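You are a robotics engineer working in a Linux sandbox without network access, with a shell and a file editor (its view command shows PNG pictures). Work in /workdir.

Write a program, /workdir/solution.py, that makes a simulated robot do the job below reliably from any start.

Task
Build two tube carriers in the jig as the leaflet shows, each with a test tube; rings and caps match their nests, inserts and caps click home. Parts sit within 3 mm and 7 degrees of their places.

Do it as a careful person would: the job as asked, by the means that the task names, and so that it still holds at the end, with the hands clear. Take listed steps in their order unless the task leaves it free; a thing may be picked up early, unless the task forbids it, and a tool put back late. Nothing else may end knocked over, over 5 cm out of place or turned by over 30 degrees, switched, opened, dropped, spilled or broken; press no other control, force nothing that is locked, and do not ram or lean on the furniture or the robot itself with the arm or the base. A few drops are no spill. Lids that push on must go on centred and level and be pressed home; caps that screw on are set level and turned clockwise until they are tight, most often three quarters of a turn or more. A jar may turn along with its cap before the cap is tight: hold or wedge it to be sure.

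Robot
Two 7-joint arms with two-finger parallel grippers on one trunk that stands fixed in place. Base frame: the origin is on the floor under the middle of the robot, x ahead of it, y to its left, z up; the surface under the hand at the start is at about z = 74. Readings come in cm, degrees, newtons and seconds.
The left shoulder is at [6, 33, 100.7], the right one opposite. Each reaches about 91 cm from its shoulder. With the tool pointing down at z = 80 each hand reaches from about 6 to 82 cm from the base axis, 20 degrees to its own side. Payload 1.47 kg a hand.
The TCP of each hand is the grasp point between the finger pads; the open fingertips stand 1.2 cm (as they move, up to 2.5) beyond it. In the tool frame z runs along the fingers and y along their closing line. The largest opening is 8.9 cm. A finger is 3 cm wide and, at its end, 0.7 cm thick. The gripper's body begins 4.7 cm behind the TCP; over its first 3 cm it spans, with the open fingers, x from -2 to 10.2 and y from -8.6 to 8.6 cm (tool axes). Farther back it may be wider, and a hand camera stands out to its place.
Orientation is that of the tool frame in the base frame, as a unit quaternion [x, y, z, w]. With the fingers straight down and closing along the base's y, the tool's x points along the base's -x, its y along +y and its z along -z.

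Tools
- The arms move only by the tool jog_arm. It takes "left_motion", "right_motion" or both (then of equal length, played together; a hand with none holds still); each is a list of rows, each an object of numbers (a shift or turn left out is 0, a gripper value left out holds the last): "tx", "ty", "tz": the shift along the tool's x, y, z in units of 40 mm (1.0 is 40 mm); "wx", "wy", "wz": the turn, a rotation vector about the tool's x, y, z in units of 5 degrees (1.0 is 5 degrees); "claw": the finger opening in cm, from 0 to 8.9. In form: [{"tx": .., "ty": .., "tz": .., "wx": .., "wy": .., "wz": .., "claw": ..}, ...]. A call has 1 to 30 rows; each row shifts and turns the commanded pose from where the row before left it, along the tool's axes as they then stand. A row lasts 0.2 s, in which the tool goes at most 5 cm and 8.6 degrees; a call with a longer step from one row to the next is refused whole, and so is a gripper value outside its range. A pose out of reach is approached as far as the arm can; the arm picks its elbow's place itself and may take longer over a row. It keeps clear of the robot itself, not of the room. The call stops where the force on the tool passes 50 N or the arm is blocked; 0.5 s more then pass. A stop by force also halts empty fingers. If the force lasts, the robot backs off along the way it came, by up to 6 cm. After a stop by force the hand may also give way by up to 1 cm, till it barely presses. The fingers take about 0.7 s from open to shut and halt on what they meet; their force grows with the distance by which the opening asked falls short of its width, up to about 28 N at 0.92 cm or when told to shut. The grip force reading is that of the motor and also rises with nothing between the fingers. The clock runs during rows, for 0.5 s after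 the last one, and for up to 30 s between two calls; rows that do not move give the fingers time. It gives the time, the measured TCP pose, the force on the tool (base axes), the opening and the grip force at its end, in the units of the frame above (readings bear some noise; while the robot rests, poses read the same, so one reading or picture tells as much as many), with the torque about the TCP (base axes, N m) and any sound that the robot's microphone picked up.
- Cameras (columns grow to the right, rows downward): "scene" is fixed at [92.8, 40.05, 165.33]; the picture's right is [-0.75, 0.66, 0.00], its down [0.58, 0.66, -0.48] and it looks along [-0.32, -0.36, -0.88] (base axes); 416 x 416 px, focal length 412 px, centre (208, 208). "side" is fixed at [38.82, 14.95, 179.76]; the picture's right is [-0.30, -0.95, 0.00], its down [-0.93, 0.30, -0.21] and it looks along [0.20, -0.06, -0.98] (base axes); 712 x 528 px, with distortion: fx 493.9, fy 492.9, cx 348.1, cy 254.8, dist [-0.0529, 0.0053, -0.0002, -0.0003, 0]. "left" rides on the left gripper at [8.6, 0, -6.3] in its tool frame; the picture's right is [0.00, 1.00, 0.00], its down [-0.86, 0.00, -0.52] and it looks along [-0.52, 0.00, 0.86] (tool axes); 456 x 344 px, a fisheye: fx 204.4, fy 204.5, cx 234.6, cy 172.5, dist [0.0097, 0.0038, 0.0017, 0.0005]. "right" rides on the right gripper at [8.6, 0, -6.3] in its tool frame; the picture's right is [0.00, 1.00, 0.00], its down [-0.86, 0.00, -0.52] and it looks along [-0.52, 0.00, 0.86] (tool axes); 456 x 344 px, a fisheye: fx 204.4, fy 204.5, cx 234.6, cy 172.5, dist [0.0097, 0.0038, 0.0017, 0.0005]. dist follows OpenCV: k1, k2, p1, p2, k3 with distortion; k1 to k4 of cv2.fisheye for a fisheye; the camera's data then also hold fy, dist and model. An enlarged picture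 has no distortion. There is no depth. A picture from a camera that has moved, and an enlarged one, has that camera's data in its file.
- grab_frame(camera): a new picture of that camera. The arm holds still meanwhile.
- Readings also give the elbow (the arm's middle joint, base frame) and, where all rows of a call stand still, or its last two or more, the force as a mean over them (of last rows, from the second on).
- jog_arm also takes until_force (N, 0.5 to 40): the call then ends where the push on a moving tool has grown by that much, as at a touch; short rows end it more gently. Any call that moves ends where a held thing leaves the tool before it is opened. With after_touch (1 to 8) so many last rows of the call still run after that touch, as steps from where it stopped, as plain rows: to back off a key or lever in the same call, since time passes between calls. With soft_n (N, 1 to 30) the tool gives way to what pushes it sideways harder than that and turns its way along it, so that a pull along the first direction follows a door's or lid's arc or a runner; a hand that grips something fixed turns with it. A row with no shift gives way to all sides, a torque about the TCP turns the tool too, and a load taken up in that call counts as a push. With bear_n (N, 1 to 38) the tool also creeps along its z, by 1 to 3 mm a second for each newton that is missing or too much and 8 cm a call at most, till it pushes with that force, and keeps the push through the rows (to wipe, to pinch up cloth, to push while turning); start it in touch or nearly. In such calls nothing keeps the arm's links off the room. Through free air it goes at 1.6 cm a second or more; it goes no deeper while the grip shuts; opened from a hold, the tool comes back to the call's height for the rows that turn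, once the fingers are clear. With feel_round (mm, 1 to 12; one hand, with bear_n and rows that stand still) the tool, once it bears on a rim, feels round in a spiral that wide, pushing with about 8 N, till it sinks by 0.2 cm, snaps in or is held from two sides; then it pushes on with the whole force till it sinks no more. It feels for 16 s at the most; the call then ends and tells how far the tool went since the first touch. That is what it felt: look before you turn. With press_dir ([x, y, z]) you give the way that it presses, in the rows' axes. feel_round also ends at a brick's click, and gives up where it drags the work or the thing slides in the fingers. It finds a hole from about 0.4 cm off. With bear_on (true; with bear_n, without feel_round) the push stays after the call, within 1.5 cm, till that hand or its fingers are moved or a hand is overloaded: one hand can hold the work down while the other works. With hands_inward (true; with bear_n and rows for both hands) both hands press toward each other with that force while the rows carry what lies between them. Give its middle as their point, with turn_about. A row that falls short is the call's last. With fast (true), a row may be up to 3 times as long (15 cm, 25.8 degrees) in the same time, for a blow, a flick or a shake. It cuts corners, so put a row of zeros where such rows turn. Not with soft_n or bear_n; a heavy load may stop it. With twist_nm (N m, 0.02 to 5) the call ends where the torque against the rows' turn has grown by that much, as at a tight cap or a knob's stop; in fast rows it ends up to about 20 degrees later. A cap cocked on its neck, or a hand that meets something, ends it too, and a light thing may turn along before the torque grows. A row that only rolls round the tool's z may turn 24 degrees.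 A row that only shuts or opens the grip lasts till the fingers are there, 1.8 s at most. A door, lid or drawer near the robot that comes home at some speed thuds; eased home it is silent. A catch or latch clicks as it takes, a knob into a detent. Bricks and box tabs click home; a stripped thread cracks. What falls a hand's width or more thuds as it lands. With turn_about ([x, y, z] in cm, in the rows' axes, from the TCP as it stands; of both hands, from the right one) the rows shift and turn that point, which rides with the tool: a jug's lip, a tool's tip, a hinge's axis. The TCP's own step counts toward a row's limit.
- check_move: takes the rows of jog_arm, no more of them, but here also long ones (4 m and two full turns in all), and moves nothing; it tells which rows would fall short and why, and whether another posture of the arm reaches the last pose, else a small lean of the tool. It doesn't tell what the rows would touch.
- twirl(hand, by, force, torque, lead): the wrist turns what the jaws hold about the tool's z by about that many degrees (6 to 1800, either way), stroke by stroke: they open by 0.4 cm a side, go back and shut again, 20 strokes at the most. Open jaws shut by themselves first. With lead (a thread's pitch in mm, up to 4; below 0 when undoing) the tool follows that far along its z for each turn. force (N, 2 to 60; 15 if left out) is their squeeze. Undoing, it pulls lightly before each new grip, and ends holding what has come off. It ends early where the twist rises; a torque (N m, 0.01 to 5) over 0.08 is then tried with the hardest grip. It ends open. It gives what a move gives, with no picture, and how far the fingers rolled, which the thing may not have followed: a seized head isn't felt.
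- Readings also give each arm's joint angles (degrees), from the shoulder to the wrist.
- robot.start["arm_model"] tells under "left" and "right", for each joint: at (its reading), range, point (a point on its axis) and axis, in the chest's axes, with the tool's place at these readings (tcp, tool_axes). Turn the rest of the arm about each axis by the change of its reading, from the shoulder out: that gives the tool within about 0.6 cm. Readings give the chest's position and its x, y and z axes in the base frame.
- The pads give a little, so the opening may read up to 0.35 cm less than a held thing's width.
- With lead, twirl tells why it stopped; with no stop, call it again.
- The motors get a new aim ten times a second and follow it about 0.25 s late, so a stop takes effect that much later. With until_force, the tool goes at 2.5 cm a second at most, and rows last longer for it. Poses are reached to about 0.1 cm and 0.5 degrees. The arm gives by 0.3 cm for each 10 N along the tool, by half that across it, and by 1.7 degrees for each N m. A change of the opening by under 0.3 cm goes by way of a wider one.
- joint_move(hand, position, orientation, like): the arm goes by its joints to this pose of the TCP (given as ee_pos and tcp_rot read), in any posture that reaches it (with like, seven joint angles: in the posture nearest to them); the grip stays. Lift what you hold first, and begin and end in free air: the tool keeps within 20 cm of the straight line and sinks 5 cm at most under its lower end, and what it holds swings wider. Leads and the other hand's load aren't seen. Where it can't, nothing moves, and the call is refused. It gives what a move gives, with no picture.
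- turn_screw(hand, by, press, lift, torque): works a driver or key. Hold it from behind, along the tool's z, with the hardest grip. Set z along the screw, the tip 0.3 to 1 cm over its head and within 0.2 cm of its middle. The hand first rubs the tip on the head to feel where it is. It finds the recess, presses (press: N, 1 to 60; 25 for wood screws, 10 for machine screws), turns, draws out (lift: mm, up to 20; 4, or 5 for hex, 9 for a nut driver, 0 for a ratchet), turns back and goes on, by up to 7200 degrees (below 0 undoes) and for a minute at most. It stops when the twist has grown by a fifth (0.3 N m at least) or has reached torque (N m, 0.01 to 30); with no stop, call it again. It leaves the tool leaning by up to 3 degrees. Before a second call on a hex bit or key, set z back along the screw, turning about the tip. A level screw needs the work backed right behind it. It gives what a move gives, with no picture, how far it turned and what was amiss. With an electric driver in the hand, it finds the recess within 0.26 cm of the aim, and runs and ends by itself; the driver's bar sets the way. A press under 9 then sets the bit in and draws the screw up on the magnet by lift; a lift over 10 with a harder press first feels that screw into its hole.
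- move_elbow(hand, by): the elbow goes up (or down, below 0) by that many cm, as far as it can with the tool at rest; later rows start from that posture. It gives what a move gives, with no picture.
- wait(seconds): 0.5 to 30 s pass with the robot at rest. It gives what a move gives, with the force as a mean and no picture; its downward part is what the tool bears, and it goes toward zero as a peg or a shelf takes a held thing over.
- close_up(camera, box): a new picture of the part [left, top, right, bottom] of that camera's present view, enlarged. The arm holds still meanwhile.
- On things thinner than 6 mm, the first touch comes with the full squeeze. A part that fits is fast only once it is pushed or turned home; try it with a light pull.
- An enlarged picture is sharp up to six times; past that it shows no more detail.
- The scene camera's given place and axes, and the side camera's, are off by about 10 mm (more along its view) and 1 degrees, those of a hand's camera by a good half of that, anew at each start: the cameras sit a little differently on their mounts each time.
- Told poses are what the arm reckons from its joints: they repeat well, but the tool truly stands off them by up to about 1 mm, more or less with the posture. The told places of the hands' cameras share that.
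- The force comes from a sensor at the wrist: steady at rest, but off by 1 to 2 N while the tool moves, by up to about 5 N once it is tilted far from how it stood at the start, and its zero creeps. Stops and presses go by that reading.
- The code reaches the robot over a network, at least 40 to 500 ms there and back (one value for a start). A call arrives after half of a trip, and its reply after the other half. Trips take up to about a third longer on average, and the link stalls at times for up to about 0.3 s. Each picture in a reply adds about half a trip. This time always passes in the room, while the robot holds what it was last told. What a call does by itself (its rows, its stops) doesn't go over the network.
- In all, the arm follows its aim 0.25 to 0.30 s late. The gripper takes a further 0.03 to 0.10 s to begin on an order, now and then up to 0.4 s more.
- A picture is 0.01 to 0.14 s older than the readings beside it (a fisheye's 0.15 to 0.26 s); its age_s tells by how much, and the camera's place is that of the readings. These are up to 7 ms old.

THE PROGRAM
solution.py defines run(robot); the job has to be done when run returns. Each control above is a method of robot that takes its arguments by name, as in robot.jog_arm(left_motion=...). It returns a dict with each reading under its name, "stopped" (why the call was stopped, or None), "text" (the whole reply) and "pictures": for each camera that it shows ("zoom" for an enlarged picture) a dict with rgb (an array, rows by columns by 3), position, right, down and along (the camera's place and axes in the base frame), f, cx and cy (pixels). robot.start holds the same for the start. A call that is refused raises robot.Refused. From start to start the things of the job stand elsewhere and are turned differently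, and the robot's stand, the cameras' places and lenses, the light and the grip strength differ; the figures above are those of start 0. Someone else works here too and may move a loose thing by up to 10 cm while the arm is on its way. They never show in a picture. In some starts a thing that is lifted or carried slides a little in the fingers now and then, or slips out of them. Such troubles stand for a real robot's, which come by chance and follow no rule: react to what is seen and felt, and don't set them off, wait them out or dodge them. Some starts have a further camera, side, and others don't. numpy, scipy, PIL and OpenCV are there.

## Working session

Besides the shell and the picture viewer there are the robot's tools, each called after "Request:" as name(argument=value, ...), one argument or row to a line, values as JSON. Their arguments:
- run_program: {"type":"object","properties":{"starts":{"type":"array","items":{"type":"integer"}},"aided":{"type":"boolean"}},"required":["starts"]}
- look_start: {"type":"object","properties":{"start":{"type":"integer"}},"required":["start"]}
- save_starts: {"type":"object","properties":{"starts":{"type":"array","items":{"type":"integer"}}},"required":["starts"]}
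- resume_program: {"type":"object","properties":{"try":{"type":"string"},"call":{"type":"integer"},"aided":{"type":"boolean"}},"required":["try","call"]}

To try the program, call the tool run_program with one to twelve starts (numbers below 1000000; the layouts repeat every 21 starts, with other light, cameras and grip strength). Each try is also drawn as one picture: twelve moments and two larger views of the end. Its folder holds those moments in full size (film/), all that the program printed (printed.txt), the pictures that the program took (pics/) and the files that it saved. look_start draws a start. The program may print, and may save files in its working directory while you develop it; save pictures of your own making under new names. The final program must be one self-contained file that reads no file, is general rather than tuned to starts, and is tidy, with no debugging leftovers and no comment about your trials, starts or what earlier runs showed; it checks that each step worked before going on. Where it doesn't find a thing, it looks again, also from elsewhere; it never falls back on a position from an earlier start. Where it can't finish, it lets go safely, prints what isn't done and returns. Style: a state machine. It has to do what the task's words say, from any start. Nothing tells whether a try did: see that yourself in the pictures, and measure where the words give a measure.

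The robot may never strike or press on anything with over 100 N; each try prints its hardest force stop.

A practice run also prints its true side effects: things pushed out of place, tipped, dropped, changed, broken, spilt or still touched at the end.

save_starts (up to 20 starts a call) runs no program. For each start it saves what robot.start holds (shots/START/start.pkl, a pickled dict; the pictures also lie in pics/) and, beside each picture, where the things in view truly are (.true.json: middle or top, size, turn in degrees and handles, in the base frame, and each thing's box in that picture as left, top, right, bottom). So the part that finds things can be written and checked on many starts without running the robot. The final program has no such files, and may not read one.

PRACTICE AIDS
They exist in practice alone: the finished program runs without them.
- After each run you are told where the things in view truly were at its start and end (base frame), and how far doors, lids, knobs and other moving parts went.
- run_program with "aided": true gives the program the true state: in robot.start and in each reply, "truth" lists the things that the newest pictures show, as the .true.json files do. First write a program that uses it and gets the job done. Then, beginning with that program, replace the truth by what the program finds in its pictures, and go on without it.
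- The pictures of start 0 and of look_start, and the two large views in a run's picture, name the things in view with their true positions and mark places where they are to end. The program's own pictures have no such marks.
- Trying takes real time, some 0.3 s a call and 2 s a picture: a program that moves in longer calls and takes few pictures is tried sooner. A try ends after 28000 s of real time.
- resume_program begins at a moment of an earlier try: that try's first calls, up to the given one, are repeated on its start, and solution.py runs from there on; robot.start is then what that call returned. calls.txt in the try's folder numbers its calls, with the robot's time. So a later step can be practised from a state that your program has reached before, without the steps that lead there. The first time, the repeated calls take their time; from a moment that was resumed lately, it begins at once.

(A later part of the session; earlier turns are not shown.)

```bash
cd /workdir; cat src/30_view.py src/40_hand.py
```

```text
# ---------------------------------------------------------------- pictures

COLOURS = {
    "table": lambda warm, green, light: (abs(warm) < 0.1) & (abs(green) < 0.08),
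    "white": lambda warm, green, light: (abs(warm - 0.26) < 0.19) & (abs(green) < 0.14) & (light > -0.5),
    "steel": lambda warm, green, light: (abs(warm - 0.2) < 0.22) & (abs(green) < 0.14),
    "black": lambda warm, green, light: (abs(warm - 0.2) < 0.22) & (abs(green) < 0.14) & (light < -0.1),
    "red": lambda warm, green, light: (warm > 0.6) & (green < -0.2),
    "yellow": lambda warm, green, light: (warm > 0.5) & (green > 0.03),
    "blue": lambda warm, green, light: warm < -0.16,
}


@dataclass
class Camera:
    """What has been learnt about a hand camera: its mount's error (shift, turn) and how it renders the table."""

    mount: np.ndarray = field(default_factory=lambda: np.zeros(6))
    table_colour: np.ndarray = None


class View:
    """One picture of a hand camera, with the camera's pose corrected by its mount's error."""

    def __init__(self, picture, camera, blockers=()):
        self.camera = camera
        self.rgb = np.asarray(picture["rgb"])
        self.size = np.array(self.rgb.shape[1::-1])
        self.told_eye = np.array(picture["position"], float)
        told = np.column_stack([picture["right"], picture["down"], picture["along"]])
        self.told_axes = Rotation.from_matrix(told).as_matrix()
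        self.focal = np.array([picture["f"], picture.get("fy", picture["f"])], float)
        self.centre = np.array([picture["cx"], picture["cy"]], float) - 0.5
        self.bend = np.array(picture["dist"], float) if picture.get("model") == "fisheye" else None
        self.blockers = list(blockers)
        self.correct(camera.mount)
        self.smooth = cv2.GaussianBlur(np.sqrt(self.rgb.astype(np.float32) + 8), (0, 0), 0.8)
        self._slopes = {}

    def correct(self, mount):
        self.eye = self.told_eye + self.told_axes @ mount[:3]
        self.axes = self.told_axes @ Rotation.from_rotvec(mount[3:]).as_matrix()

    def _bent(self, angle):
        return angle * (1 + sum(k * angle ** (2 * i + 2) for i, k in enumerate(self.bend)))

    def project(self, points):
        p = (points - self.eye) @ self.axes
        if self.bend is None:
            return self.centre + self.focal * p[..., :2] / np.maximum(p[..., 2:], 1e-3)
        off = np.maximum(np.linalg.norm(p[..., :2], axis=-1, keepdims=True), 1e-9)
        return self.centre + self.focal * p[..., :2] / off * self._bent(np.arctan2(off, p[..., 2:]))

    def rays(self, pixels):
        p = (np.asarray(pixels, float) - self.centre) / self.focal
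        if self.bend is None:
            return unit(np.concatenate([p, np.ones_like(p[..., :1])], -1)) @ self.axes.T
        off = np.maximum(np.linalg.norm(p, axis=-1, keepdims=True), 1e-9)
        angle = off
        for _ in range(5):
            angle = angle * off / self._bent(angle)
        return np.concatenate([p / off * np.sin(angle), np.cos(angle)], -1) @ self.axes.T

    def on_level(self, pixels, height):
        """Where the pixels' rays meet the horizontal plane at this height."""
        rays = self.rays(pixels)
        return self.eye + rays * (height - self.eye[2]) / np.minimum(rays[..., 2:], -1e-3)

    def pixel_size(self, point):
        """The length that one pixel covers at the point."""
        across = frame_about(unit(point - self.eye), self.axes[:, 0]).T[:2] * 0.1
        return 0.1 / np.linalg.norm(self.project(point + across) - self.project(point), axis=1).mean()

    def shows(self, points, blockers=(), margin=3):
        pixels = self.project(points)
        shown = ((pixels >= margin) & (pixels <= self.size - 1 - margin)).all(-1)
        for blocker in [*self.blockers, *blockers]:
            shown &= ~blocker.hides(points, self.eye)
        return shown

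    def sample(self, image, pixels):
        pixels = np.asarray(pixels, np.float32)
        grid = pixels if pixels.ndim == 3 else pixels[None]
        values = cv2.remap(image, grid, None, cv2.INTER_LINEAR, borderMode=cv2.BORDER_REPLICATE)
        return values if pixels.ndim == 3 else values[0]

    def tints(self, pixels):
        """How much warmer, greener and lighter than the table the pixels are, as logarithms."""
        ratio = np.log(self.sample(self.smooth, pixels) ** 2 / (self.camera.table_colour + 8))
        red, green, blue = np.moveaxis(ratio, -1, 0)
        return red - blue, green - (red + blue) / 2, (red + green + blue) / 3

    def coloured(self, pixels, colour):
        return COLOURS[colour](*self.tints(pixels))

    def slopes(self, shrink):
        """Edge directions as double-angle vectors of length 0 to 1, and the slope of the picture's grain."""
        if shrink not in self._slopes:
            image = self.smooth
            if shrink > 1:
                image = image[:len(image) // shrink * shrink, :image.shape[1] // shrink * shrink]
                image = cv2.resize(image, None, fx=1 / shrink, fy=1 / shrink, interpolation=cv2.INTER_AREA)
                image = cv2.GaussianBlur(image, (0, 0), 0.7)
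            gx, gy = cv2.Scharr(image, -1, 1, 0) / 32, cv2.Scharr(image, -1, 0, 1) / 32
            xx, yy, xy = (gx * gx).sum(2), (gy * gy).sum(2), (gx * gy).sum(2)
            power = xx + yy + 1e-9
            grain = max(float(np.sqrt(np.percentile(power[power > 1e-6], 40))), 0.02)
            strength = np.sqrt(power) / (np.sqrt(power) + 4 * grain) / power
            self._slopes[shrink] = np.dstack([(xx - yy) * strength, 2 * xy * strength]), grain
        return self._slopes[shrink]


@dataclass
class Fit:
    """A solid as fitted to a picture. `quality` is the share of its edges in view that the picture bears out."""

    solid: Solid
    quality: float
    in_view: float
    information: np.ndarray


def outline(view, solid, blockers=(), pitch=4.0):
    """The solid's edge points that the view shows, their normals in the picture, their weights and their share."""
    points, tangents, weights = solid.edges(view.eye, pitch * view.pixel_size(solid.middle))
    shown = view.shows(points, blockers)
    share = weights[shown].sum() / max(weights.sum(), 1e-9)
    points, tangents, weights = points[shown], tangents[shown], weights[shown]
    along = view.project(points + 0.01 * tangents) - view.project(points)
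    length = np.linalg.norm(along, axis=1)
    weights = weights * np.minimum(length / 0.01 * view.pixel_size(solid.middle), 1)
    normals = unit(along[:, ::-1] * [1, -1])
    alike = (normals @ normals.T) ** 8 @ weights
    return points, normals, weights * (alike.mean() / (alike + 1e-9)) ** 0.8 if len(points) else weights, share


def slide(view, solid, reach, blockers=(), peaks=1, cell=0.03):
    """Slides the solid's outline over the picture by up to `reach` and returns (score, solid) at the best matches."""
    pixel = view.pixel_size(solid.middle)
    shrink = int(np.clip(cell / pixel + 0.5, 1, 100 * cell))
    points, normals, weights, _ = outline(view, solid, blockers, 2.5 * shrink)
    if len(points) < 8:
        return []
    slopes, _ = view.slopes(shrink)
    span = int(reach / pixel / shrink) + 1
    padded = cv2.copyMakeBorder(slopes, *[span + 1] * 4, cv2.BORDER_CONSTANT)
    cells = np.round((view.project(points) + 0.5) / shrink - 0.5).astype(int)
    corner = cells.min(0)
    pattern = np.zeros((*(cells.max(0) - corner + 1)[::-1], 2), np.float32)
    double = np.column_stack([normals[:, 0] ** 2 - normals[:, 1] ** 2, 2 * normals.prod(1)])
    np.add.at(pattern, tuple((cells - corner).T[::-1]), double * weights[:, None] / weights.sum())
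    (x, y), (rows, columns) = corner + 1, pattern.shape[:2]
    scores = cv2.matchTemplate(padded[y:y + rows + 2 * span, x:x + columns + 2 * span], pattern, cv2.TM_CCORR)
    found = []
    for _ in range(peaks):
        _, score, _, best = cv2.minMaxLoc(scores)
        cv2.circle(scores, best, 3, -1.0, -1)
        pixels = view.project(solid.middle) + (np.array(best) - span) * shrink
        found.append((score, solid.moved(view.on_level(pixels, solid.middle[2]) - solid.middle)))
    return found


def nearest_edges(view, pixels, normals, width):
    """For each pixel, how far along its normal the best edge lies, and how sure that is (0 to 1)."""
    span = int(2.2 * width) + 2
    steps = np.arange(-span, span + 1)
    lines = pixels[:, None] + steps[None, :, None] * normals[:, None]
    along = normals[:, None, ::-1] * [1.2, -1.2]
    colours = sum(view.sample(view.smooth, lines + side * along) for side in (-1, 0, 1)) / 3
    slope = np.linalg.norm(colours[:, 2:] - colours[:, :-2], axis=2) / 2
    left, middle, right = slope[:, :-2], slope[:, 1:-1], slope[:, 2:]
    offsets = steps[2:-2] + np.clip(0.5 * (right - left) / np.maximum(2 * middle - left - right, 1e-6), -0.5, 0.5)
    grain = view.slopes(1)[1]
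    sure = np.where((middle >= left) & (middle > right), middle ** 2 / (middle ** 2 + (2.2 * grain) ** 2), 0)
    best = (sure * np.sqrt(middle) * np.exp(-0.5 * (offsets / width) ** 2)).argmax(1)[:, None]
    return np.take_along_axis(offsets, best, 1)[:, 0], np.take_along_axis(sure, best, 1)[:, 0]


def refine(view, solid, spread, blockers=(), axes=np.eye(3), expected=None, widths=(3, 2.2, 1.6, 1.2, 1.0, 1.0)):
    """Fits the solid to the edges near its outline.

    `spread` tells how far it may be from `expected`: three shifts along and three turns about `axes`.
    """
    expected = expected or solid
    prior = 1 / (np.array(spread, float) * ([1] * 3 + [np.pi / 180] * 3) + 1e-6) ** 2
    pixel = view.pixel_size(solid.middle)
    pitch, slack = float(np.clip(0.05 / pixel, 1.5, 4)), max(0.022 / pixel, 1.0)
    for turn, width in enumerate(slack * np.array(widths)):
        if turn % 3 == 0:
            points, normals, weights, share = outline(view, solid, blockers, pitch)
            if len(points) < 8:
                return Fit(solid, 0.0, 0.0, np.eye(3))
        pixels = view.project(points)
        offsets, sure = nearest_edges(view, pixels, normals, width)
        pull = np.column_stack([((view.project(points + 0.01 * e) - pixels) * normals).sum(1) / 0.01 for e in np.eye(3)])
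        rates = np.hstack([pull @ axes, np.cross(points - solid.middle, pull) @ axes])
        strayed = np.concatenate([(solid.middle - expected.middle) @ axes, np.cross(expected.axis, solid.axis) @ axes])
        step = np.zeros(6)
        for _ in range(3):
            trust = weights * sure / (1 + ((offsets - rates @ step) / (0.7 * width)) ** 2) ** 2
            trust = trust * min(1.0, 40 / max(trust.sum(), 1e-9))
            information = rates.T @ (rates * trust[:, None])
            step = np.linalg.solve(information + np.diag(prior), rates.T @ (trust * offsets) - prior * strayed)
        rotation, middle = Rotation.from_rotvec(axes @ step[3:]), solid.middle
        points = middle + axes @ step[:3] + rotation.apply(points - middle)
        solid = Solid(solid.shape, middle + axes @ step[:3] + rotation.apply(solid.base - middle), rotation.apply(solid.axis))
    borne = sure * np.exp(-0.5 * ((offsets - rates @ step) / (0.9 * slack)) ** 2)
    return Fit(solid, float(weights @ borne / weights.sum()), float(share), axes @ information[:3, :3] @ axes.T)


# ---------------------------------------------------------------- hands

PAD = 1.5            # half the width of a finger
RELEASE = 1.0        # how much wider than a part the fingers open to let it go


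def tip_depth(opening):
    """How far the fingertips stand beyond the TCP at this opening."""
    return float(np.interp(opening, [0, 2, 3, 4, 5, 7, 8.9], [2.5, 2.55, 2.53, 2.45, 2.33, 1.9, 1.25]))


def finger_boxes(opening):
    tip, half = tip_depth(opening), opening / 2
    knuckle = 5.3 + 0.4 * opening
    one_side = [([-PAD, half, tip - 4.2], [PAD, half + 0.7, tip]),
                ([-PAD, half, -4.7], [PAD, half + 1.5, tip - 1.0]),
                ([-1.3, half, -8.5], [1.3, (half + knuckle) / 2 + 0.9, tip - 4.6]),
                ([-1.3, half, -8.5], [1.3, knuckle, tip - 5.6])]
    mirrored = [([a[0], -b[1], a[2]], [b[0], -a[1], b[2]]) for a, b in one_side]
    return np.array(one_side + mirrored)


def hand_boxes(opening):
    """Boxes round the fingers, the gripper's body, the camera with its boom and the wrist, in the tool's frame."""
    rest = [([-2.9, -5.3, -10], [2.9, 5.3, -4.4]), ([-6.1, -2.1, -12], [0, 2.1, -7.9]),
            ([7.4, -1.5, -10], [11.0, 1.5, -6.2]), ([2, -0.7, -13], [8, 0.7, -8.2]), ([-5, -5.3, -30], [5, 5.3, -10])]
    return np.concatenate([finger_boxes(opening), np.array(rest, float)])


def tool_axes(heading, tilt):
    """The tool's axes with a level closing line. The camera looks along `heading`; a tilt below 0 raises it."""
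    ahead, angle = level(heading), np.radians(tilt)
    z = np.sin(angle) * ahead - np.cos(angle) * UP
    x = -np.cos(angle) * ahead - np.sin(angle) * UP
    return np.column_stack([x, np.cross(z, x), z])


@dataclass
class Pose:
    """A pose of the tool."""

    point: np.ndarray
    heading: float
    tilt: float

    @property
    def axes(self):
        return tool_axes(self.heading, self.tilt)

    def moved(self, shift):
        return Pose(self.point + shift, self.heading, self.tilt)


def into_tool(solid, point, axes):
    return Solid(solid.shape, (solid.base - point) @ axes, solid.axis @ axes)


def out_of_tool(solid, point, axes):
    return Solid(solid.shape, point + axes @ solid.base, axes @ solid.axis)


class Link:
    """The connection to the robot, its newest readings and the sounds that it has heard."""

    def __init__(self, robot):
        self.robot, self.readings, self.sounds = robot, robot.start, []

    def note(self, readings):
        self.readings = readings
        self.sounds += re.findall(r"\w+", str(readings.get("heard") or ""))

    def play(self, motions, **limits):
        """Plays the rows of one hand or of both. Tells whether they ran through without a stop."""
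        count = max(map(len, motions.values()))
        for first in range(0, count, 30):
            rows = {f"{side}_motion": (rows + [{}] * count)[first:min(first + 30, count)] for side, rows in motions.items()}
            self.note(self.robot.jog_arm(**rows, **limits))
            if self.readings["stopped"]:
                return False
        return True


class Arm:
    """The kinematics of an arm."""

    def __init__(self, model, chest):
        self.zero, self.hinges = np.array(model["at"]), unit(model["axis"])
        self.pivots, self.tcp = np.array(model["point"]) + chest, np.array(model["tcp"]) + chest
        self.tool = np.array(model["tool_axes"]).T

    def forward(self, joints):
        """The TCP, the tool's axes, and the joints' pivots and axes at these angles."""
        turn, shift, pivots, hinges = np.eye(3), np.zeros(3), [], []
        steps = Rotation.from_rotvec(self.hinges * np.radians(joints - self.zero)[:, None]).as_matrix()
        for pivot, hinge, step in zip(self.pivots, self.hinges, steps):
            pivots.append(turn @ pivot + shift)
            hinges.append(turn @ hinge)
            turn, shift = turn @ step, shift + turn @ (pivot - step @ pivot)
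        return turn @ self.tcp + shift, turn @ self.tool, np.array(pivots), np.array(hinges)

    def follow(self, joints, poses, free=np.ones(7)):
        """The joint angles at each pose when the free joints move as little as they can, as the robot has them do."""
        joints, course = np.array(joints, float), []
        for pose in poses:
            for _ in range(8):
                point, axes, pivots, hinges = self.forward(joints)
                error = np.concatenate([pose.point - point, 30 * Rotation.from_matrix(pose.axes @ axes.T).as_rotvec()])
                if np.linalg.norm(error) < 0.05:
                    break
                rates = np.vstack([np.cross(hinges, point - pivots).T, 30 * hinges.T]) * free
                step = rates.T @ np.linalg.solve(rates @ rates.T + 0.5 * np.eye(6), error)
                joints = joints + np.degrees(step) * min(1.0, 3 / np.linalg.norm(error))
            course.append(joints)
        return np.array(course)


class Hand:
    """One arm with its gripper and camera."""

    MAX_TWIST = 145

    def __init__(self, link, side):
        self.link, self.side = link, side
        self.sign = 1 if side == "left" else -1
        start = link.robot.start
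        self.arm = arm = Arm(start["arm_model"][side], np.array(start["chest position"]))
        self.shoulder, elbow, wrist = arm.pivots[1::2]
        self.span = np.linalg.norm(elbow - self.shoulder) + np.linalg.norm(wrist - elbow)
        self.wrist_back = (arm.tcp - wrist) @ arm.tool[:, 2]
        self.wrist_aside = np.linalg.norm(np.cross(arm.tcp - wrist, arm.tool[:, 2]))
        self.roll_sign = -np.sign(arm.hinges[6] @ arm.tool[:, 2])
        spot = np.array([44.0, 46.0 * self.sign, TABLE + 26])
        self.rest = Pose(spot, self.bearing(spot) + 180, 0)
        self.camera = Camera()
        self.lens = View(start["pictures"][side], self.camera)
        self.lens_mount = ((self.lens.told_eye - self.point) @ self.axes, self.axes.T @ self.lens.told_axes)

    def read(self, name):
        return self.link.readings[f"{self.side}_{name}"]

    @property
    def point(self):
        return np.array(self.read("ee_pos"), float)

    @property
    def axes(self):
        return Rotation.from_quat(self.read("tcp_rot")).as_matrix()

    @property
    def opening(self):
        return float(self.read("width"))

    @property
    def joints(self):
        return np.array(self.read("joint angles"), float)

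    @property
    def pose(self):
        x, y, z = self.axes.T
        return Pose(self.point, heading_of(y) - 90, np.degrees(np.arctan2(-x[2], -z[2])))

    def bearing(self, point):
        return heading_of(point - self.shoulder)

    def twist(self, pose):
        """About the angle of the wrist's last joint in this pose: 0 with the camera on the far side."""
        return wrap(pose.heading - self.bearing(pose.point) - 180)

    def slack(self, pose):
        """How much farther the arm could stretch in this pose."""
        z = pose.axes[:, 2]
        to_wrist = pose.point - self.wrist_back * z - self.shoulder
        along = to_wrist @ z
        return self.span - np.hypot(along, np.linalg.norm(to_wrist - along * z) - self.wrist_aside)

    def reaches(self, pose, spare=1.0):
        outward = (pose.point - self.wrist_back * pose.axes[:, 2] - self.shoulder) @ level(self.bearing(pose.point))
        return self.slack(pose) > spare and abs(self.twist(pose)) < self.MAX_TWIST and outward > 18

    def is_at(self, pose):
        return np.linalg.norm(self.point - pose.point) < 0.5 and np.trace(self.axes.T @ pose.axes) > 2.998

    def strain(self, joints, poses):
        """How near to their ends the joints that roll come on the way through the poses: their largest angle."""
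        way = [pose for start, goal in zip(poses, poses[1:]) for pose in self.route(start, goal)[::-2][::-1]]
        return (abs(self.arm.follow(joints, way))[:, ::2] - [0, 0, 0, 20]).max()

    def posture(self, pose, roll):
        """The joint angles for the pose with the upper arm rolled by this much."""
        guess = [-self.sign * self.bearing(pose.point) - roll, 0, roll, 110, 0, 60, self.roll_sign * self.twist(pose)]
        return self.arm.follow(guess, [pose] * 10, free=np.arange(7) != 2)[-1]

    def take_posture(self, pose, joints):
        with suppress(self.link.robot.Refused):
            self.link.note(self.link.robot.joint_move(hand=self.side, position=pose.point.tolist(), like=joints.tolist(),
                                                      orientation=Rotation.from_matrix(pose.axes).as_quat().tolist()))

    def route(self, start, goal):
        """Poses on the way to the goal, with the wrist turning within its range and the arm within its reach."""
        twist, joint = self.twist(start), self.roll_sign * self.joints[6]
        if abs(twist) > self.MAX_TWIST + 2:
            twist = joint + wrap(twist - joint)
        first = twist + self.bearing(start.point) + 180
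        last = self.twist(goal) + self.bearing(goal.point) + 180
        rows = max(np.linalg.norm(goal.point - start.point) / 4.2, np.hypot(last - first, goal.tilt - start.tilt) / 7.8)
        poses = []
        for share in ramp(rows):
            pose = Pose(start.point + share * (goal.point - start.point), first + share * (last - first),
                        start.tilt + share * (goal.tilt - start.tilt))
            poses.append(self.drawn_in(pose, start, goal))
        return poses

    def drawn_in(self, pose, start, goal):
        """The pose, nearer to the shoulder if the arm would be more stretched there than it need be on its way."""
        short = min(self.slack(start), self.slack(goal), 1.0) - self.slack(pose)
        return pose.moved(-1.1 * max(short, 0) * level(self.bearing(pose.point)))

    def rows(self, poses, opening=None):
        """The rows of jog_arm that lead from the present pose through these poses."""
        point, axes, rows = self.point, self.axes, []
        for pose in poses:
            turn = Rotation.from_matrix(axes.T @ pose.axes).as_rotvec()
            shift = pose.point - point
            count = int(max(np.linalg.norm(shift) / 4.9, np.degrees(np.linalg.norm(turn)) / 8.5)) + 1
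            for _ in range(count):
                rows.append(row(shift / count @ axes, turn / count))
                axes = axes @ Rotation.from_rotvec(turn / count).as_matrix()
            point = pose.point
        if opening is not None:
            rows[-1 if opening > self.opening else len(rows) // 2]["claw"] = float(np.clip(opening, 0, 8.9))
        return rows

    def play(self, rows, **limits):
        return self.link.play({self.side: rows}, **limits)

    def shift(self, *ways, step=2.0, **limits):
        """Moves straight along each of the ways in turn, without turning. Tells whether it got through."""
        shares = [np.diff(ramp(np.linalg.norm(way) / step), prepend=0) for way in ways]
        return self.play([row(share * way @ self.axes) for way, some in zip(ways, shares) for share in some], **limits)

    def grip(self, opening):
        self.play([{"claw": float(np.clip(opening, 0, 8.9))}])

    def fingers(self):
        margin = np.array([0.1, 0.03, 0.1])
        return [Block(self.point, self.axes, low - margin, high + margin) for low, high in finger_boxes(self.opening + 0.1)]

    def look(self, points=None):
        """A new picture: the camera's whole view, or the part of it round the points, enlarged."""
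        if points is None:
            picture = self.link.robot.grab_frame(camera=self.side)["pictures"][self.side]
        else:
            self.lens.told_eye = self.point + self.axes @ self.lens_mount[0]
            self.lens.told_axes = self.axes @ self.lens_mount[1]
            self.lens.correct(self.camera.mount)
            pixels = np.clip(self.lens.project(np.asarray(points)), 0, self.lens.size - 1)
            half = np.maximum((pixels.max(0) - pixels.min(0)) / 2, 36)
            middle = np.clip((pixels.max(0) + pixels.min(0)) / 2, half, self.lens.size - half)
            box = [int(v) for v in np.concatenate([middle - half, middle + half])]
            picture = self.link.robot.close_up(camera=self.side, box=box)["pictures"]["zoom"]
        return View(picture, self.camera, self.fingers())


def row(shift, turn=np.zeros(3)):
    """A row of jog_arm for a shift (cm) and a turn (radians) in the tool's frame."""
    return dict(zip(("tx", "ty", "tz", "wx", "wy", "wz"), map(float, [*shift / 4, *np.degrees(turn) / 5])))


def ramp(rows):
    """Shares of the way, row by row, for a move of `rows` rows at full speed that starts and ends gently."""
    count = int(np.ceil(rows))
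    speeds = np.ones(1) if rows < 0.35 else np.array([0.45, *[1.0] * max(count - 1, 0), 0.55])
    return np.cumsum(speeds) / speeds.sum()


def straight(start, goal, step):
    """Poses along a straight line, about `step` apart."""
    turn = wrap(goal.heading - start.heading)
    return [Pose(start.point + share * (goal.point - start.point), start.heading + share * turn,
                 start.tilt + share * (goal.tilt - start.tilt))
            for share in ramp(np.linalg.norm(goal.point - start.point) / step)]
```

```bash
cd /workdir; cat src/50_bench.py src/55_search.py
```

```text
# ---------------------------------------------------------------- the bench

@dataclass(eq=False)
class Part:
    kind: Kind
    colour: str
    solid: Solid
    tried: list = field(default_factory=list)       # the grasps that have failed on it
    margin: float = 0.0                             # the room that the fingers should have round it

    def __str__(self):
        return f"{self.colour} {self.kind.name}"


@dataclass(eq=False)
class Nest:
    colour: str
    solid: Solid
    parts: dict = field(default_factory=dict)

    def seat(self, kind):
        """Where a part of this kind belongs."""
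        return Solid(kind.shape, self.solid.at(kind.seat))

    def guide(self, kind):
        """What a part of this kind fits onto: a part or the nest itself."""
        return self.parts.get(kind.guide, self)

    def shift(self, way):
        for thing in [self, *self.parts.values()]:
            thing.solid = thing.solid.moved(way)


class Chart:
    """The bench from above: for each cell, whether bare table shows there."""

    CELL, CORNER, EXTENT = 0.2, np.array([26.0, -68.0]), np.array([80.0, 136.0])

    def __init__(self, views):
        cells = np.indices((self.EXTENT / self.CELL).astype(int)).transpose(1, 2, 0)
        self.places = np.dstack([self.CORNER + cells * self.CELL, np.full(cells.shape[:2], TABLE + TRAY_FLOOR)])
        nearest = np.full(cells.shape[:2], np.inf)
        self.bare = np.zeros(cells.shape[:2], bool)
        for view in views:
            pixels, distance = view.project(self.places), np.linalg.norm(self.places - view.eye, axis=2)
            better = ((pixels >= 0) & (pixels <= view.size - 1)).all(2) & (distance < nearest)
            nearest[better], self.bare[better] = distance[better], view.coloured(pixels, "table")[better]
        self.seen = np.isfinite(nearest)

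    def limits(self):
        """The lowest and the highest x and y of the table."""
        xs, ys = self.places[self.bare.mean(1) > 0.25, 0, 0], self.places[0, self.bare.mean(0) > 0.25, 1]
        return np.array([xs.min(), ys.min()]), np.array([xs.max(), ys.max()])

    def trays(self):
        """The places where a tray's rectangle has tray inside its border and table outside."""
        covered, bare = (self.seen & ~self.bare).astype(np.float32), self.bare.astype(np.float32)
        span = int((np.hypot(*TRAY_SIZE) / 2 + 1.5) / self.CELL)
        offsets = (np.indices((2 * span + 1,) * 2).transpose(1, 2, 0) - span) * self.CELL
        best, headings = np.zeros(covered.shape, np.float32), np.zeros(covered.shape)
        for heading in np.arange(0, 180, 1.5):
            outside = (abs(offsets @ frame_about(UP, level(heading))[:2, :2]) - np.array(TRAY_SIZE) / 2).max(2)
            inner, outer = (outside < 0) & (outside > -1.2), (outside >= 0) & (outside < 1.2)
            scores = cv2.filter2D(covered, -1, inner / inner.sum()) + cv2.filter2D(bare, -1, outer / outer.sum()) - 1
            headings[scores > best], best = heading, np.maximum(best, scores)
        trays = []
        while best.max() > 0.6:
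            cell = np.unravel_index(best.argmax(), best.shape)
            trays.append(slab(self.places[cell], headings[cell], TRAY_SIZE, TRAY_RIM))
            cv2.circle(best, (int(cell[1]), int(cell[0])), span, 0.0, -1)
        return trays

    def leaflet(self, trays):
        """The leaning leaflet, placed by the straight front edge of the largest thing that is not a tray."""
        low, high = self.limits()
        covered = self.seen & ~self.bare & ((self.places[..., :2] > low + 2) & (self.places[..., :2] < high - 2)).all(2)
        for tray in trays:
            covered &= (abs((self.places - tray.origin) @ tray.axes)[..., :2] > tray.high[:2] + 0.5).any(2)
        covered = cv2.morphologyEx(covered.astype(np.uint8), cv2.MORPH_CLOSE, np.ones((5, 5), np.uint8))
        covered = cv2.morphologyEx(covered, cv2.MORPH_OPEN, np.ones((27, 27), np.uint8))
        _, labels, stats, _ = cv2.connectedComponentsWithStats(covered)
        if len(stats) < 2 or stats[1:, cv2.CC_STAT_AREA].max() * self.CELL ** 2 < 200:
            return None
        points = self.places[labels == 1 + stats[1:, cv2.CC_STAT_AREA].argmax()] * [1, 1, 0] + TABLE * UP
        headings = np.arange(-30, 30, 0.5)
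        shallow = [np.ptp(np.percentile(points @ level(heading), [0.2, 6])) for heading in headings]
        heading = headings[np.argmin(shallow)]
        back, across, lean = level(heading), level(heading - 90), np.radians(LEAFLET_LEAN)
        front = np.percentile(points @ back, 0.5)
        ends = points[points @ back < front + 3.5] @ across
        slope = np.sin(lean) * back + np.cos(lean) * UP
        return Block(front * back + TABLE * UP, np.column_stack([across, slope, np.cross(across, slope)]),
                     np.array([ends.min(), 0, -LEAFLET_DEPTH]), np.array([ends.max(), LEAFLET_LENGTH, 0.2]))


class Bench:
    """Where everything on the bench is believed to be."""

    def __init__(self):
        self.nests, self.loose, self.holders = [], [], []
        self.trays, self.leaflet, self.limits = [], None, None

    def chart(self, views):
        chart = Chart(views)
        self.limits, self.trays = chart.limits(), chart.trays()
        self.leaflet = chart.leaflet(self.trays)

    @property
    def jig(self):
        one, other = (nest.solid.base for nest in self.nests)
        return slab((one + other) / 2, heading_of(other - one), JIG_SIZE, JIG_TOP)

    def floor(self, points):
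        """The height of the surface under the point, or under each of the points."""
        heights = [np.zeros(points.shape[:-1])] + [TRAY_FLOOR * tray.covers(points) for tray in self.trays]
        if self.nests:
            heights.append(JIG_TOP * self.jig.covers(points, -0.4))
        return TABLE + np.max(heights, axis=0)

    def on_table(self, point, margin=0.0):
        return bool(np.all((point[:2] > self.limits[0] + margin) & (point[:2] < self.limits[1] - margin)))

    def solids(self, *but):
        """The solids on the bench, without those of the given parts and nests."""
        things = self.loose + [thing for nest in self.nests for thing in [nest, *nest.parts.values()]]
        return [thing.solid for thing in things if thing not in but] + self.holders

    def blockers(self, near, *but):
        """What may stand in a camera's way near the point."""
        return [solid for solid in self.solids(*but) if apart(solid.middle, near) < 13]

    def obstacles(self, *but):
        """Points on everything that a hand must keep clear of."""
        points = [solid.skin() for solid in self.solids(*but)] + [tray.top(0.22, rim=0.5) for tray in self.trays]
        if self.nests:
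            points.append(self.jig.top(0.45))
        if self.leaflet:
            face = self.leaflet.top(1.0)
            points += [face, self.leaflet.top(1.0, rim=0) * [1, 1, 0] + (TABLE + 0.3) * UP]
        return np.vstack(points or [np.zeros((1, 3))])


# ---------------------------------------------------------------- finding things

CLEAR, SURE, LIKELY, FAIR, POSSIBLE = 0.66, 0.56, 0.45, 0.35, 0.28        # qualities of fits
WIDE = (7, 5, 3.5, 2.5, 1.6, 1.2, 1.0, 1.0)      # search widths for a fit from a rough guess


def colour_share(view, solid, colour, blockers=()):
    """The share of the solid's surface in view that has this colour."""
    points = solid.faces(view.eye, 0.25)
    points = points[view.shows(points, blockers)]
    return float(view.coloured(view.project(points), colour).mean()) if len(points) else 0.0


def colour_match(view, solid, colour, blockers=()):
    """A factor on a fit's quality for its colour. Steel mirrors its surroundings over much of its surface."""
    return min(1.0, colour_share(view, solid, colour, blockers) / (0.45 if colour == "steel" else 0.7))


def standing_out(view, solid):
    """The share of the solid's surroundings in the picture whose colour differs from that of its surface."""
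    if solid.shape.clear and abs(solid.axis[2]) > 0.7:
        return 1.0
    surface = view.project(solid.faces(view.eye, 0.15 if solid.shape.clear else 0.25))
    hull = cv2.convexHull((surface if solid.shape.clear else view.project(solid.skin())).astype(np.float32))[:, 0]
    around = np.vstack([np.linspace(a, b, int(np.linalg.norm(b - a)) + 1) for a, b in zip(hull, np.roll(hull, -1, 0))])
    around += unit(around - hull.mean(0)) * 0.35 / view.pixel_size(solid.middle)
    mirroring = view.coloured(surface, "table")
    own = np.median(view.tints(surface if mirroring.mean() > 0.75 else surface[~mirroring]), axis=1)
    unlike = abs(np.transpose(view.tints(around)) - own) > [0.06 + 0.4 * abs(own[0] - 0.1), 0.15, 0.08 + 2 * abs(own[0] - 0.22)]
    return float(unlike.any(1).mean())


def smoothness(view, solid, blockers=()):
    """The share of the solid's surface that shows no edges but its own. Print has a low one."""
    points, pixel = solid.faces(view.eye, 0.13), view.pixel_size(solid.middle)
    pixels, own = view.project(points[view.shows(points, blockers)]), view.project(solid.edges(view.eye, 0.08)[0])
    pixels = pixels[cdist(pixels, own).min(1) > max(0.15 / pixel, 3)]
    if len(pixels) < 10:
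        return 1.0
    steps = [np.subtract(*(view.tints(pixels + side * way * 0.06 / pixel)[2] for side in (1, -1))) for way in np.eye(2)]
    return float((np.hypot(*steps) < 0.2).mean())


def likeness(view, solid, blockers):
    """A factor on a fit's quality for how much the picture shows a thing of its own there."""
    return (0.4 + 0.6 * standing_out(view, solid)) * min(1.0, smoothness(view, solid, blockers) / 0.85) ** 1.5


def locate(view, solid, colour, reach, spread, blockers=(), axes=np.eye(3), depths=(0,)):
    """The best fit of a solid of this colour within `reach` of where it is expected, tried at each depth."""
    best, ray = Fit(solid, 0.0, 0.0, np.eye(3)), unit(solid.middle - view.eye)
    for depth in depths:
        for _, guess in slide(view, solid.moved(depth * ray), reach, blockers, 2):
            fit = refine(view, guess, spread, blockers, axes)
            fit.quality *= colour_match(view, fit.solid, colour, blockers)
            best = max(best, fit, key=lambda f: f.quality)
    return best


def locate_held(view, hand, expected, colour):
    """The fit of a part between the fingers, where it may have slid or swung."""
    best = locate(view, expected, colour, 0.35, [0.12, 0.15, 0.08, 0.5, 2, 0.5], axes=hand.axes)
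    if best.quality > CLEAR:
        return best
    best.quality += 0.06
    pads, across = hand.point + (tip_depth(hand.opening) - 0.4) * hand.axes[:, 2], hand.axes[:, 1]
    for swing, sag in itertools.product(range(-40, 41, 10), (0, 0.5, 1.0)):
        swung = expected.turned(Rotation.from_rotvec(np.radians(swing) * across), pads).moved(-sag * UP)
        for _, guess in slide(view, swung, 1.5):
            if abs((guess.middle - hand.point) @ across) < 0.45:
                fit = refine(view, guess, [0.3, 0.15, 0.4, 0.5, 8, 0.5], axes=hand.axes, widths=WIDE)
                fit.quality *= min(colour_match(view, fit.solid, colour), fit.in_view / 0.4)
                best = max(best, fit, key=lambda f: f.quality)
    return best


def hollowness(view, kind, solid):
    """How much darker the middle of the solid's plain end looks than its rim, or None if that end is turned away."""
    end = solid.middle + solid.axis * kind.plain_end * solid.shape.height / 2
    if unit(view.eye - end) @ solid.axis * kind.plain_end < 0.25:
        return None
    frame, radius = frame_about(solid.axis, level(0)), solid.shape.radius
    rings = [end + circle(share * radius, 0, 0.05) @ frame.T for share in (0.45, 0.91)]
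    rings = [ring[view.shows(ring)] for ring in rings]
    if min(map(len, rings)) < 10:
        return None
    middle, rim = (np.mean(view.tints(view.project(ring))[2]) for ring in rings)
    return float(rim - middle)


def tinge(view, solid, blockers=()):
    """How much pinker and lighter than its surroundings the round end of a clear solid looks, or None if it is hidden."""
    points = np.array([solid.at(height) for height in np.arange(0.4, 1.6, 0.08)])
    points, across = points[view.shows(points, blockers)], unit(np.cross(solid.axis, view.eye - solid.middle))
    if len(points) < 5:
        return None
    inside, outside = (np.mean([view.tints(view.project(points + share * solid.shape.radius * across)) for share in shares], axis=0)
                       for shares in ((-0.55, 0, 0.55), (-1.55, -1.4, 1.4, 1.55)))
    _, green, light = np.median(inside - outside, axis=1)
    return float(0.05 * np.clip(light, -0.2, 0.5) - green)


def reversed_solid(solid):
    """The solid turned end for end about its core."""
    return Solid(solid.shape, solid.at(2 * solid.shape.core), -solid.axis)


def trust(view, kind, solid, blockers=()):
    """A factor on a fit's quality for whether the picture bears out which end of the part is which."""
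    if solid.shape.clear and solid.axis[2] < 0.9:
        own, other = tinge(view, solid, blockers), tinge(view, reversed_solid(solid), blockers)
        if own is None:
            return 0.6 if other and other > 0.04 else 0.9
        return 0.5 if other and other > own else float(np.clip(0.5 + 12 * own, 0.5, 1.25))
    hollow = hollowness(view, kind, solid)
    return 1.0 if hollow is None else 1.1 if hollow < kind.relief else 0.6


def edge_length(view, solid):
    return solid.edges(view.eye, 0.1)[2].sum() * 0.1


def evidence(view, fit):
    """A measure for comparing unlike poses: one that accounts for more edges counts for more, and so does standing upright."""
    return fit.quality * np.sqrt(edge_length(view, fit.solid)) * (1.08 if fit.solid.axis[2] > 0.995 else 1.0)


def locate_anyhow(view, bench, kind, colour, place, *but):
    """The best fit of a part that rests in any way within 4 cm of the place, on the bench or on other things."""
    known, props = bench.blockers(place, *but), cKDTree(bench.obstacles(*but))

    def may_be_there(solid, slack):
        skin = solid.skin()
        height = (skin[:, 2] - bench.floor(skin)).min()
        rests = height > -slack - 0.3 and (height < slack or props.query(skin, distance_upper_bound=slack)[0].min() < slack)
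        return rests and not any(other.shape is solid.shape and apart(other.middle, solid.middle) < 1.2 for other in known)

    def fitted(solid):
        for widths in (WIDE, WIDE[2:]):
            fit = refine(view, solid, [0.5, 0.5, 0.8, 12, 12, 12], known, widths=widths)
            solid = fit.solid
        fit.quality *= min(colour_match(view, solid, colour, known), fit.in_view / 0.5) * may_be_there(solid, 0.6)
        fit.quality *= likeness(view, solid, known) * trust(view, kind, solid, known)
        return fit

    floor = bench.floor(place)
    heights = np.arange(max(floor - 0.6 * (floor > TABLE + 1), place[2] - 3.5), place[2] + 2.5, 1.4)
    axes = [np.cos(lean) * UP + np.sin(lean) * level(heading) for lean in np.radians(np.arange(0, 91 if kind.symmetric else 181, 18))
            for heading in np.linspace(0, 360, int(19 * np.sin(lean)) + 1, endpoint=False)]
    guesses = []
    for axis, height in itertools.product(axes, heights):
        solid = centred(kind.shape, place, axis).resting_on(height)
        solid = centred(kind.shape, view.on_level(view.project(place), solid.middle[2]), axis)
        weight = np.sqrt(edge_length(view, solid))
        for score, guess in slide(view, solid, 4.0, peaks=2, cell=0.08):
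            turn = np.cross(unit(solid.middle - view.eye), unit(guess.middle - view.eye))
            guesses.append((score * weight, guess.turned(Rotation.from_rotvec(turn), guess.middle)))
    guesses = (guess for guess in sorted(guesses, key=lambda guess: -guess[0]) if may_be_there(guess[1], 1.1))
    guesses = sorted(itertools.islice(guesses, 150), key=lambda guess: -guess[0] * colour_match(view, guess[1], colour))
    nothing = Fit(Solid(kind.shape, place), 0.0, 0.0, np.eye(3))
    best = max([nothing] + [fitted(solid) for _, solid in guesses[:24]], key=lambda fit: evidence(view, fit))
    if best.quality < POSSIBLE / 2:
        return best
    core, axis = best.solid.at(kind.shape.core), best.solid.axis
    ray = unit(core - view.eye)
    mirrored = 2 * (axis @ ray) * ray - axis
    rivals = [fitted(guess) for other in (axis, -axis, mirrored, -mirrored, UP) for depth in (0, -0.8, 0.8)
              for _, guess in slide(view, Solid(kind.shape, core + depth * ray - kind.shape.core * other, other), 1.0, cell=0.05)]
    best = max([best] + rivals, key=lambda fit: evidence(view, fit))
    best.solid = settled(view, kind, best.solid, bench.floor(best.solid.middle))
    return best


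def settled(view, kind, solid, floor):
    """The solid upright if it nearly is, and on the floor if it nearly is, at the same place in the picture."""
    axis = -solid.axis if kind.symmetric and solid.axis[2] < 0 else solid.axis
    solid = centred(solid.shape, solid.middle, np.sign(axis[2]) * UP if abs(axis[2]) > 0.996 else axis)
    height = solid.resting_on(floor).middle[2]
    if solid.middle[2] - height < 0.3:
        return centred(solid.shape, view.on_level(view.project(solid.middle), height), solid.axis)
    return solid


def identify(view, bench, kind, colour, place, *but):
    """The best fit of a part of this kind, in any posture, near the place in a close picture."""
    fits = search([view], bench, kind.shape, colour, known=bench.solids(*but))[:1]
    for fit in fits:
        fit.quality *= trust(view, kind, fit.solid)
    if not fits or fits[0].quality < CLEAR:
        fits.append(locate_anyhow(view, bench, kind, colour, place, *but))
    return max(fits, key=lambda fit: evidence(view, fit))


def corroborate(view, bench, kind, colour, solid, eye):
    """The fit to a second picture of a solid that was seen from the eye, and so is least sure along that line."""
    ray, blockers = unit(solid.middle - eye), bench.blockers(solid.middle)
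    fits = [locate(view, solid.moved(depth * ray), colour, 0.4, [0.15, 0.15, 0.5, 5, 5, 5], blockers, frame_about(ray, UP))
            for depth in (0, -0.6, 0.6, -1.2, 1.2)]
    for fit in fits:
        fit.quality *= min(fit.in_view / 0.4, 1.0) * trust(view, kind, fit.solid, blockers)
        fit.solid = settled(view, kind, fit.solid, bench.floor(fit.solid.middle))
    return max(fits, key=lambda fit: fit.quality)


def toppled_poses(kind):
    """The ways other than upright in which a part rests on a level surface, with its middle over the origin."""
    shape, poses = kind.shape, []
    corners = shape.profile - [0, shape.height / 2]
    hull = cv2.convexHull(np.vstack([corners, corners * [-1, 1]]).astype(np.float32))[:, 0].astype(float)
    for a, b in zip(hull, np.roll(hull, -1, 0)):
        way = unit(b - a)
        outward, upward = way[::-1] * [1, -1] * np.sign(a @ (way[::-1] * [1, -1]))
        stable = np.linalg.norm(b - a) > 0.6 and a @ way < 0.2 and b @ way > -0.2
        if stable and outward > -0.01 and -0.9 < upward < (0.9 if kind.symmetric else 1.1):
            headings = range(0, 1 if outward < 0.01 else 180 if kind.symmetric else 360, 15)
            axes = [outward * level(heading) - upward * UP for heading in headings]
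            poses.append([centred(shape, np.zeros(3), axis).resting_on(0) for axis in axes])
    return poses


def come_to_rest(kind, solid, floor):
    """The pose into which the solid falls when it is let go on a level floor."""
    axis = -solid.axis if kind.symmetric and solid.axis[2] < 0 else solid.axis
    lean = angle_between(axis, UP)
    if lean < kind.tipping + 3:
        return centred(solid.shape, solid.middle, UP).resting_on(floor)
    outward, _, upward = min((poses[0].axis for poses in toppled_poses(kind)), key=lambda other: abs(angle_between(other, UP) - lean))
    return centred(solid.shape, solid.middle, outward * level(heading_of(axis)) + upward * UP).resting_on(floor)


def seeds(view, shape, colour, pitch):
    """Pixels about `pitch` apart that have enough edges of this colour round them for the shape."""
    pixel = view.pixel_size(view.on_level(view.size / 2, TABLE))
    pixels = np.indices(view.size[::-1]).transpose(1, 2, 0)[..., ::-1]
    tinted = cv2.dilate(view.coloured(pixels, colour).astype(np.uint8), np.ones((3, 3), np.uint8)) > 0
    edges = tinted & (np.linalg.norm(view.slopes(1)[0], axis=2) > 0.55)
    window, step = int((2 * shape.radius + pitch) / pixel), max(int(pitch / pixel), 3)
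    counts = cv2.boxFilter(edges.astype(np.float32), -1, (window, window), normalize=False)
    grid = np.s_[step // 2::step, step // 2::step]
    return pixels[grid][counts[grid] > 7 * shape.radius / pixel]


def search(views, bench, shape, colour, poses=None, floor=None, known=(), depths=(0,)):
    """Fits of the shape, upright or in one of the poses, best first. Places that the known solids take up are left out."""
    floor, poses, guesses = floor or bench.floor, poses or [Solid(shape, np.zeros(3))], []
    for view in views:
        for pixel in seeds(view, shape, colour, 1.6):
            place = view.on_level(pixel, TABLE + poses[0].middle[2])
            place = view.on_level(pixel, floor(place) + poses[0].middle[2])
            hidden = bench.leaflet and bench.leaflet.hides(place[None], view.eye)[0]
            if hidden or not bench.on_table(place) or any(overlap(shape, place, solid, 1.2) for solid in known):
                continue
            matches = [match for pose in poses for match in slide(view, pose.moved(place - pose.middle), 0.9)]
            score, solid = max(matches, key=lambda match: match[0], default=(0.0, None))
            if score > 0.25 and colour_share(view, solid, colour) > 0.25:
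                guesses.append((score, view, solid))
    fits, tried = [], []
    for _, view, solid in sorted(guesses, key=lambda guess: -guess[0]):
        if len(tried) < 30 and all(apart(solid.middle, place) > 0.6 for place in tried):
            tried.append(solid.middle)
            place = view.on_level(view.project(solid.middle), floor(solid.middle) + poses[0].middle[2])
            fits.append(judge(views, solid.moved(place - solid.middle), colour, known, depths))
    fits = [fit for fit in fits if not any(overlap(shape, fit.solid.middle, solid) for solid in known)]
    return sorted(fits, key=lambda fit: -fit.quality)


def judge(views, solid, colour, known=(), depths=(0,)):
    """The solid's fit to all the views that show it: its mean pose and its mean quality."""
    blockers = [other for other in known if apart(other.middle, solid.middle) < 8]
    spread = [0.3, 0.3, 0.02 + max(depths) / 2, 0, 0, 0 if abs(solid.axis[2]) > 0.99 else 10]
    views = [view for view in views if view.shows(solid.middle[None])[0]]
    fits = [locate(view, solid, colour, 0.5, spread, blockers, depths=depths) for view in views]
    weights = np.array([fit.in_view ** 4 for fit in fits])
    if weights.sum() < 0.1:
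        return Fit(solid, 0.0, 0.0, np.eye(3))
    qualities = np.array([fit.quality * likeness(view, fit.solid, blockers) for view, fit in zip(views, fits)])
    says = weights * qualities ** 4 + 1e-9
    solid = Solid(solid.shape, says @ [fit.solid.base for fit in fits] / says.sum(), unit(says @ [fit.solid.axis for fit in fits]))
    return Fit(solid, float(weights @ qualities / (weights.sum() + 0.1)), float(weights.max()), np.eye(3))


def sighted(views, bench, thing):
    """Whether one of the views shows the part or the nest about where it is believed to be."""
    blockers = bench.blockers(thing.solid.middle, thing)
    return any(locate(view, thing.solid, thing.colour, 0.7, [0.3, 0.3, 0.1, 2, 2, 0], blockers).quality > LIKELY for view in views)


def is_placed(kind, solid, seat):
    """Whether the solid is in its seat or, if it has yet to click, just above it."""
    off = solid.middle - seat.middle
    upright = angle_between(solid.axis, seat.axis) < (8 if kind.sways else 5)
    return upright and np.hypot(*off[:2]) < (0.6 if kind.sways else 0.42) and -0.23 < off[2] < (0.8 if kind.clicks else 0.3)


def overlap(shape, middle, solid, tolerance=0.3):
    """Whether a shape with this middle would take up the solid's place."""
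    along = np.clip((middle - solid.base) @ solid.axis, 0, solid.shape.height)
    return apart(middle, solid.at(along)) < shape.radius + solid.shape.radius - tolerance


def find_nests(views, bench):
    """The best pair of a yellow and a blue nest that lie as far apart as the jig has them."""
    colours = KINDS["cap"].colours
    found = [[fit for view in views
              for fit in search([view], bench, NEST, colour, floor=lambda _: TABLE + JIG_TOP, depths=(-1.5, 0, 1.5))]
             for colour in colours]
    pairs = [pair for pair in itertools.product(*found) if min(fit.quality for fit in pair) > 0.2
             and abs(apart(pair[0].solid.base, pair[1].solid.base) - NEST_GAP) < 2.5]
    best = max(pairs, key=lambda pair: pair[0].quality + pair[1].quality, default=())
    return [Nest(colour, Solid(NEST, np.array([*fit.solid.base[:2], TABLE + JIG_TOP]))) for colour, fit in zip(colours, best)]


def find_holders(views, bench):
    """The empty tube holders that are part of one of the trays."""
    pairs = [[judge(views, Solid(HOLDER, tray.origin + tray.axes @ [way * x, way * y, TRAY_FLOOR]), "black") for x, y in HOLDER_PLACES]
             for tray in bench.trays for way in (1, -1)]
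    pairs = [pair for pair in pairs if pair[0].quality + pair[1].quality > 0.5]
    return [fit.solid for fit in max(pairs, key=lambda pair: pair[0].quality + pair[1].quality, default=[])]


def fit_mount(camera, sightings, nests):
    """Solves for the camera's mount and the nests' places from (view, nest, fit) sightings, and gives the misfit."""
    terms = []
    for view, nest, fit in sightings:
        seen = (fit.solid.middle - view.eye) @ view.axes
        spread = np.linalg.inv(view.axes.T @ fit.information @ view.axes) + 0.025 ** 2 * np.eye(3) + np.outer(seen, seen) * 0.006 ** 2
        terms.append((view, nests.index(nest), seen, np.linalg.cholesky(np.linalg.inv(spread)).T))
    believed = np.array([nest.solid.middle for nest in nests])

    def misfits(values):
        turn, places = Rotation.from_rotvec(values[3:6]).as_matrix(), values[6:].reshape(-1, 3)
        found = [root @ (((places[index] - view.told_eye) @ view.told_axes - values[:3]) @ turn - seen)
                 for view, index, seen, root in terms]
        return np.concatenate([*found, values[:6] / [0.4, 0.4, 0.8, 0.012, 0.012, 0.012],
                               ((places - believed) / [3, 3, 0.02]).ravel()])

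    solution = least_squares(misfits, np.concatenate([camera.mount, believed.ravel()]), loss="soft_l1", f_scale=2)
    camera.mount = solution.x[:6]
    for nest, place in zip(nests, solution.x[6:].reshape(-1, 3)):
        nest.shift((place - nest.solid.middle) * [1, 1, 0])
    return float(np.sqrt(np.mean(solution.fun[:3 * len(terms)] ** 2)))
```

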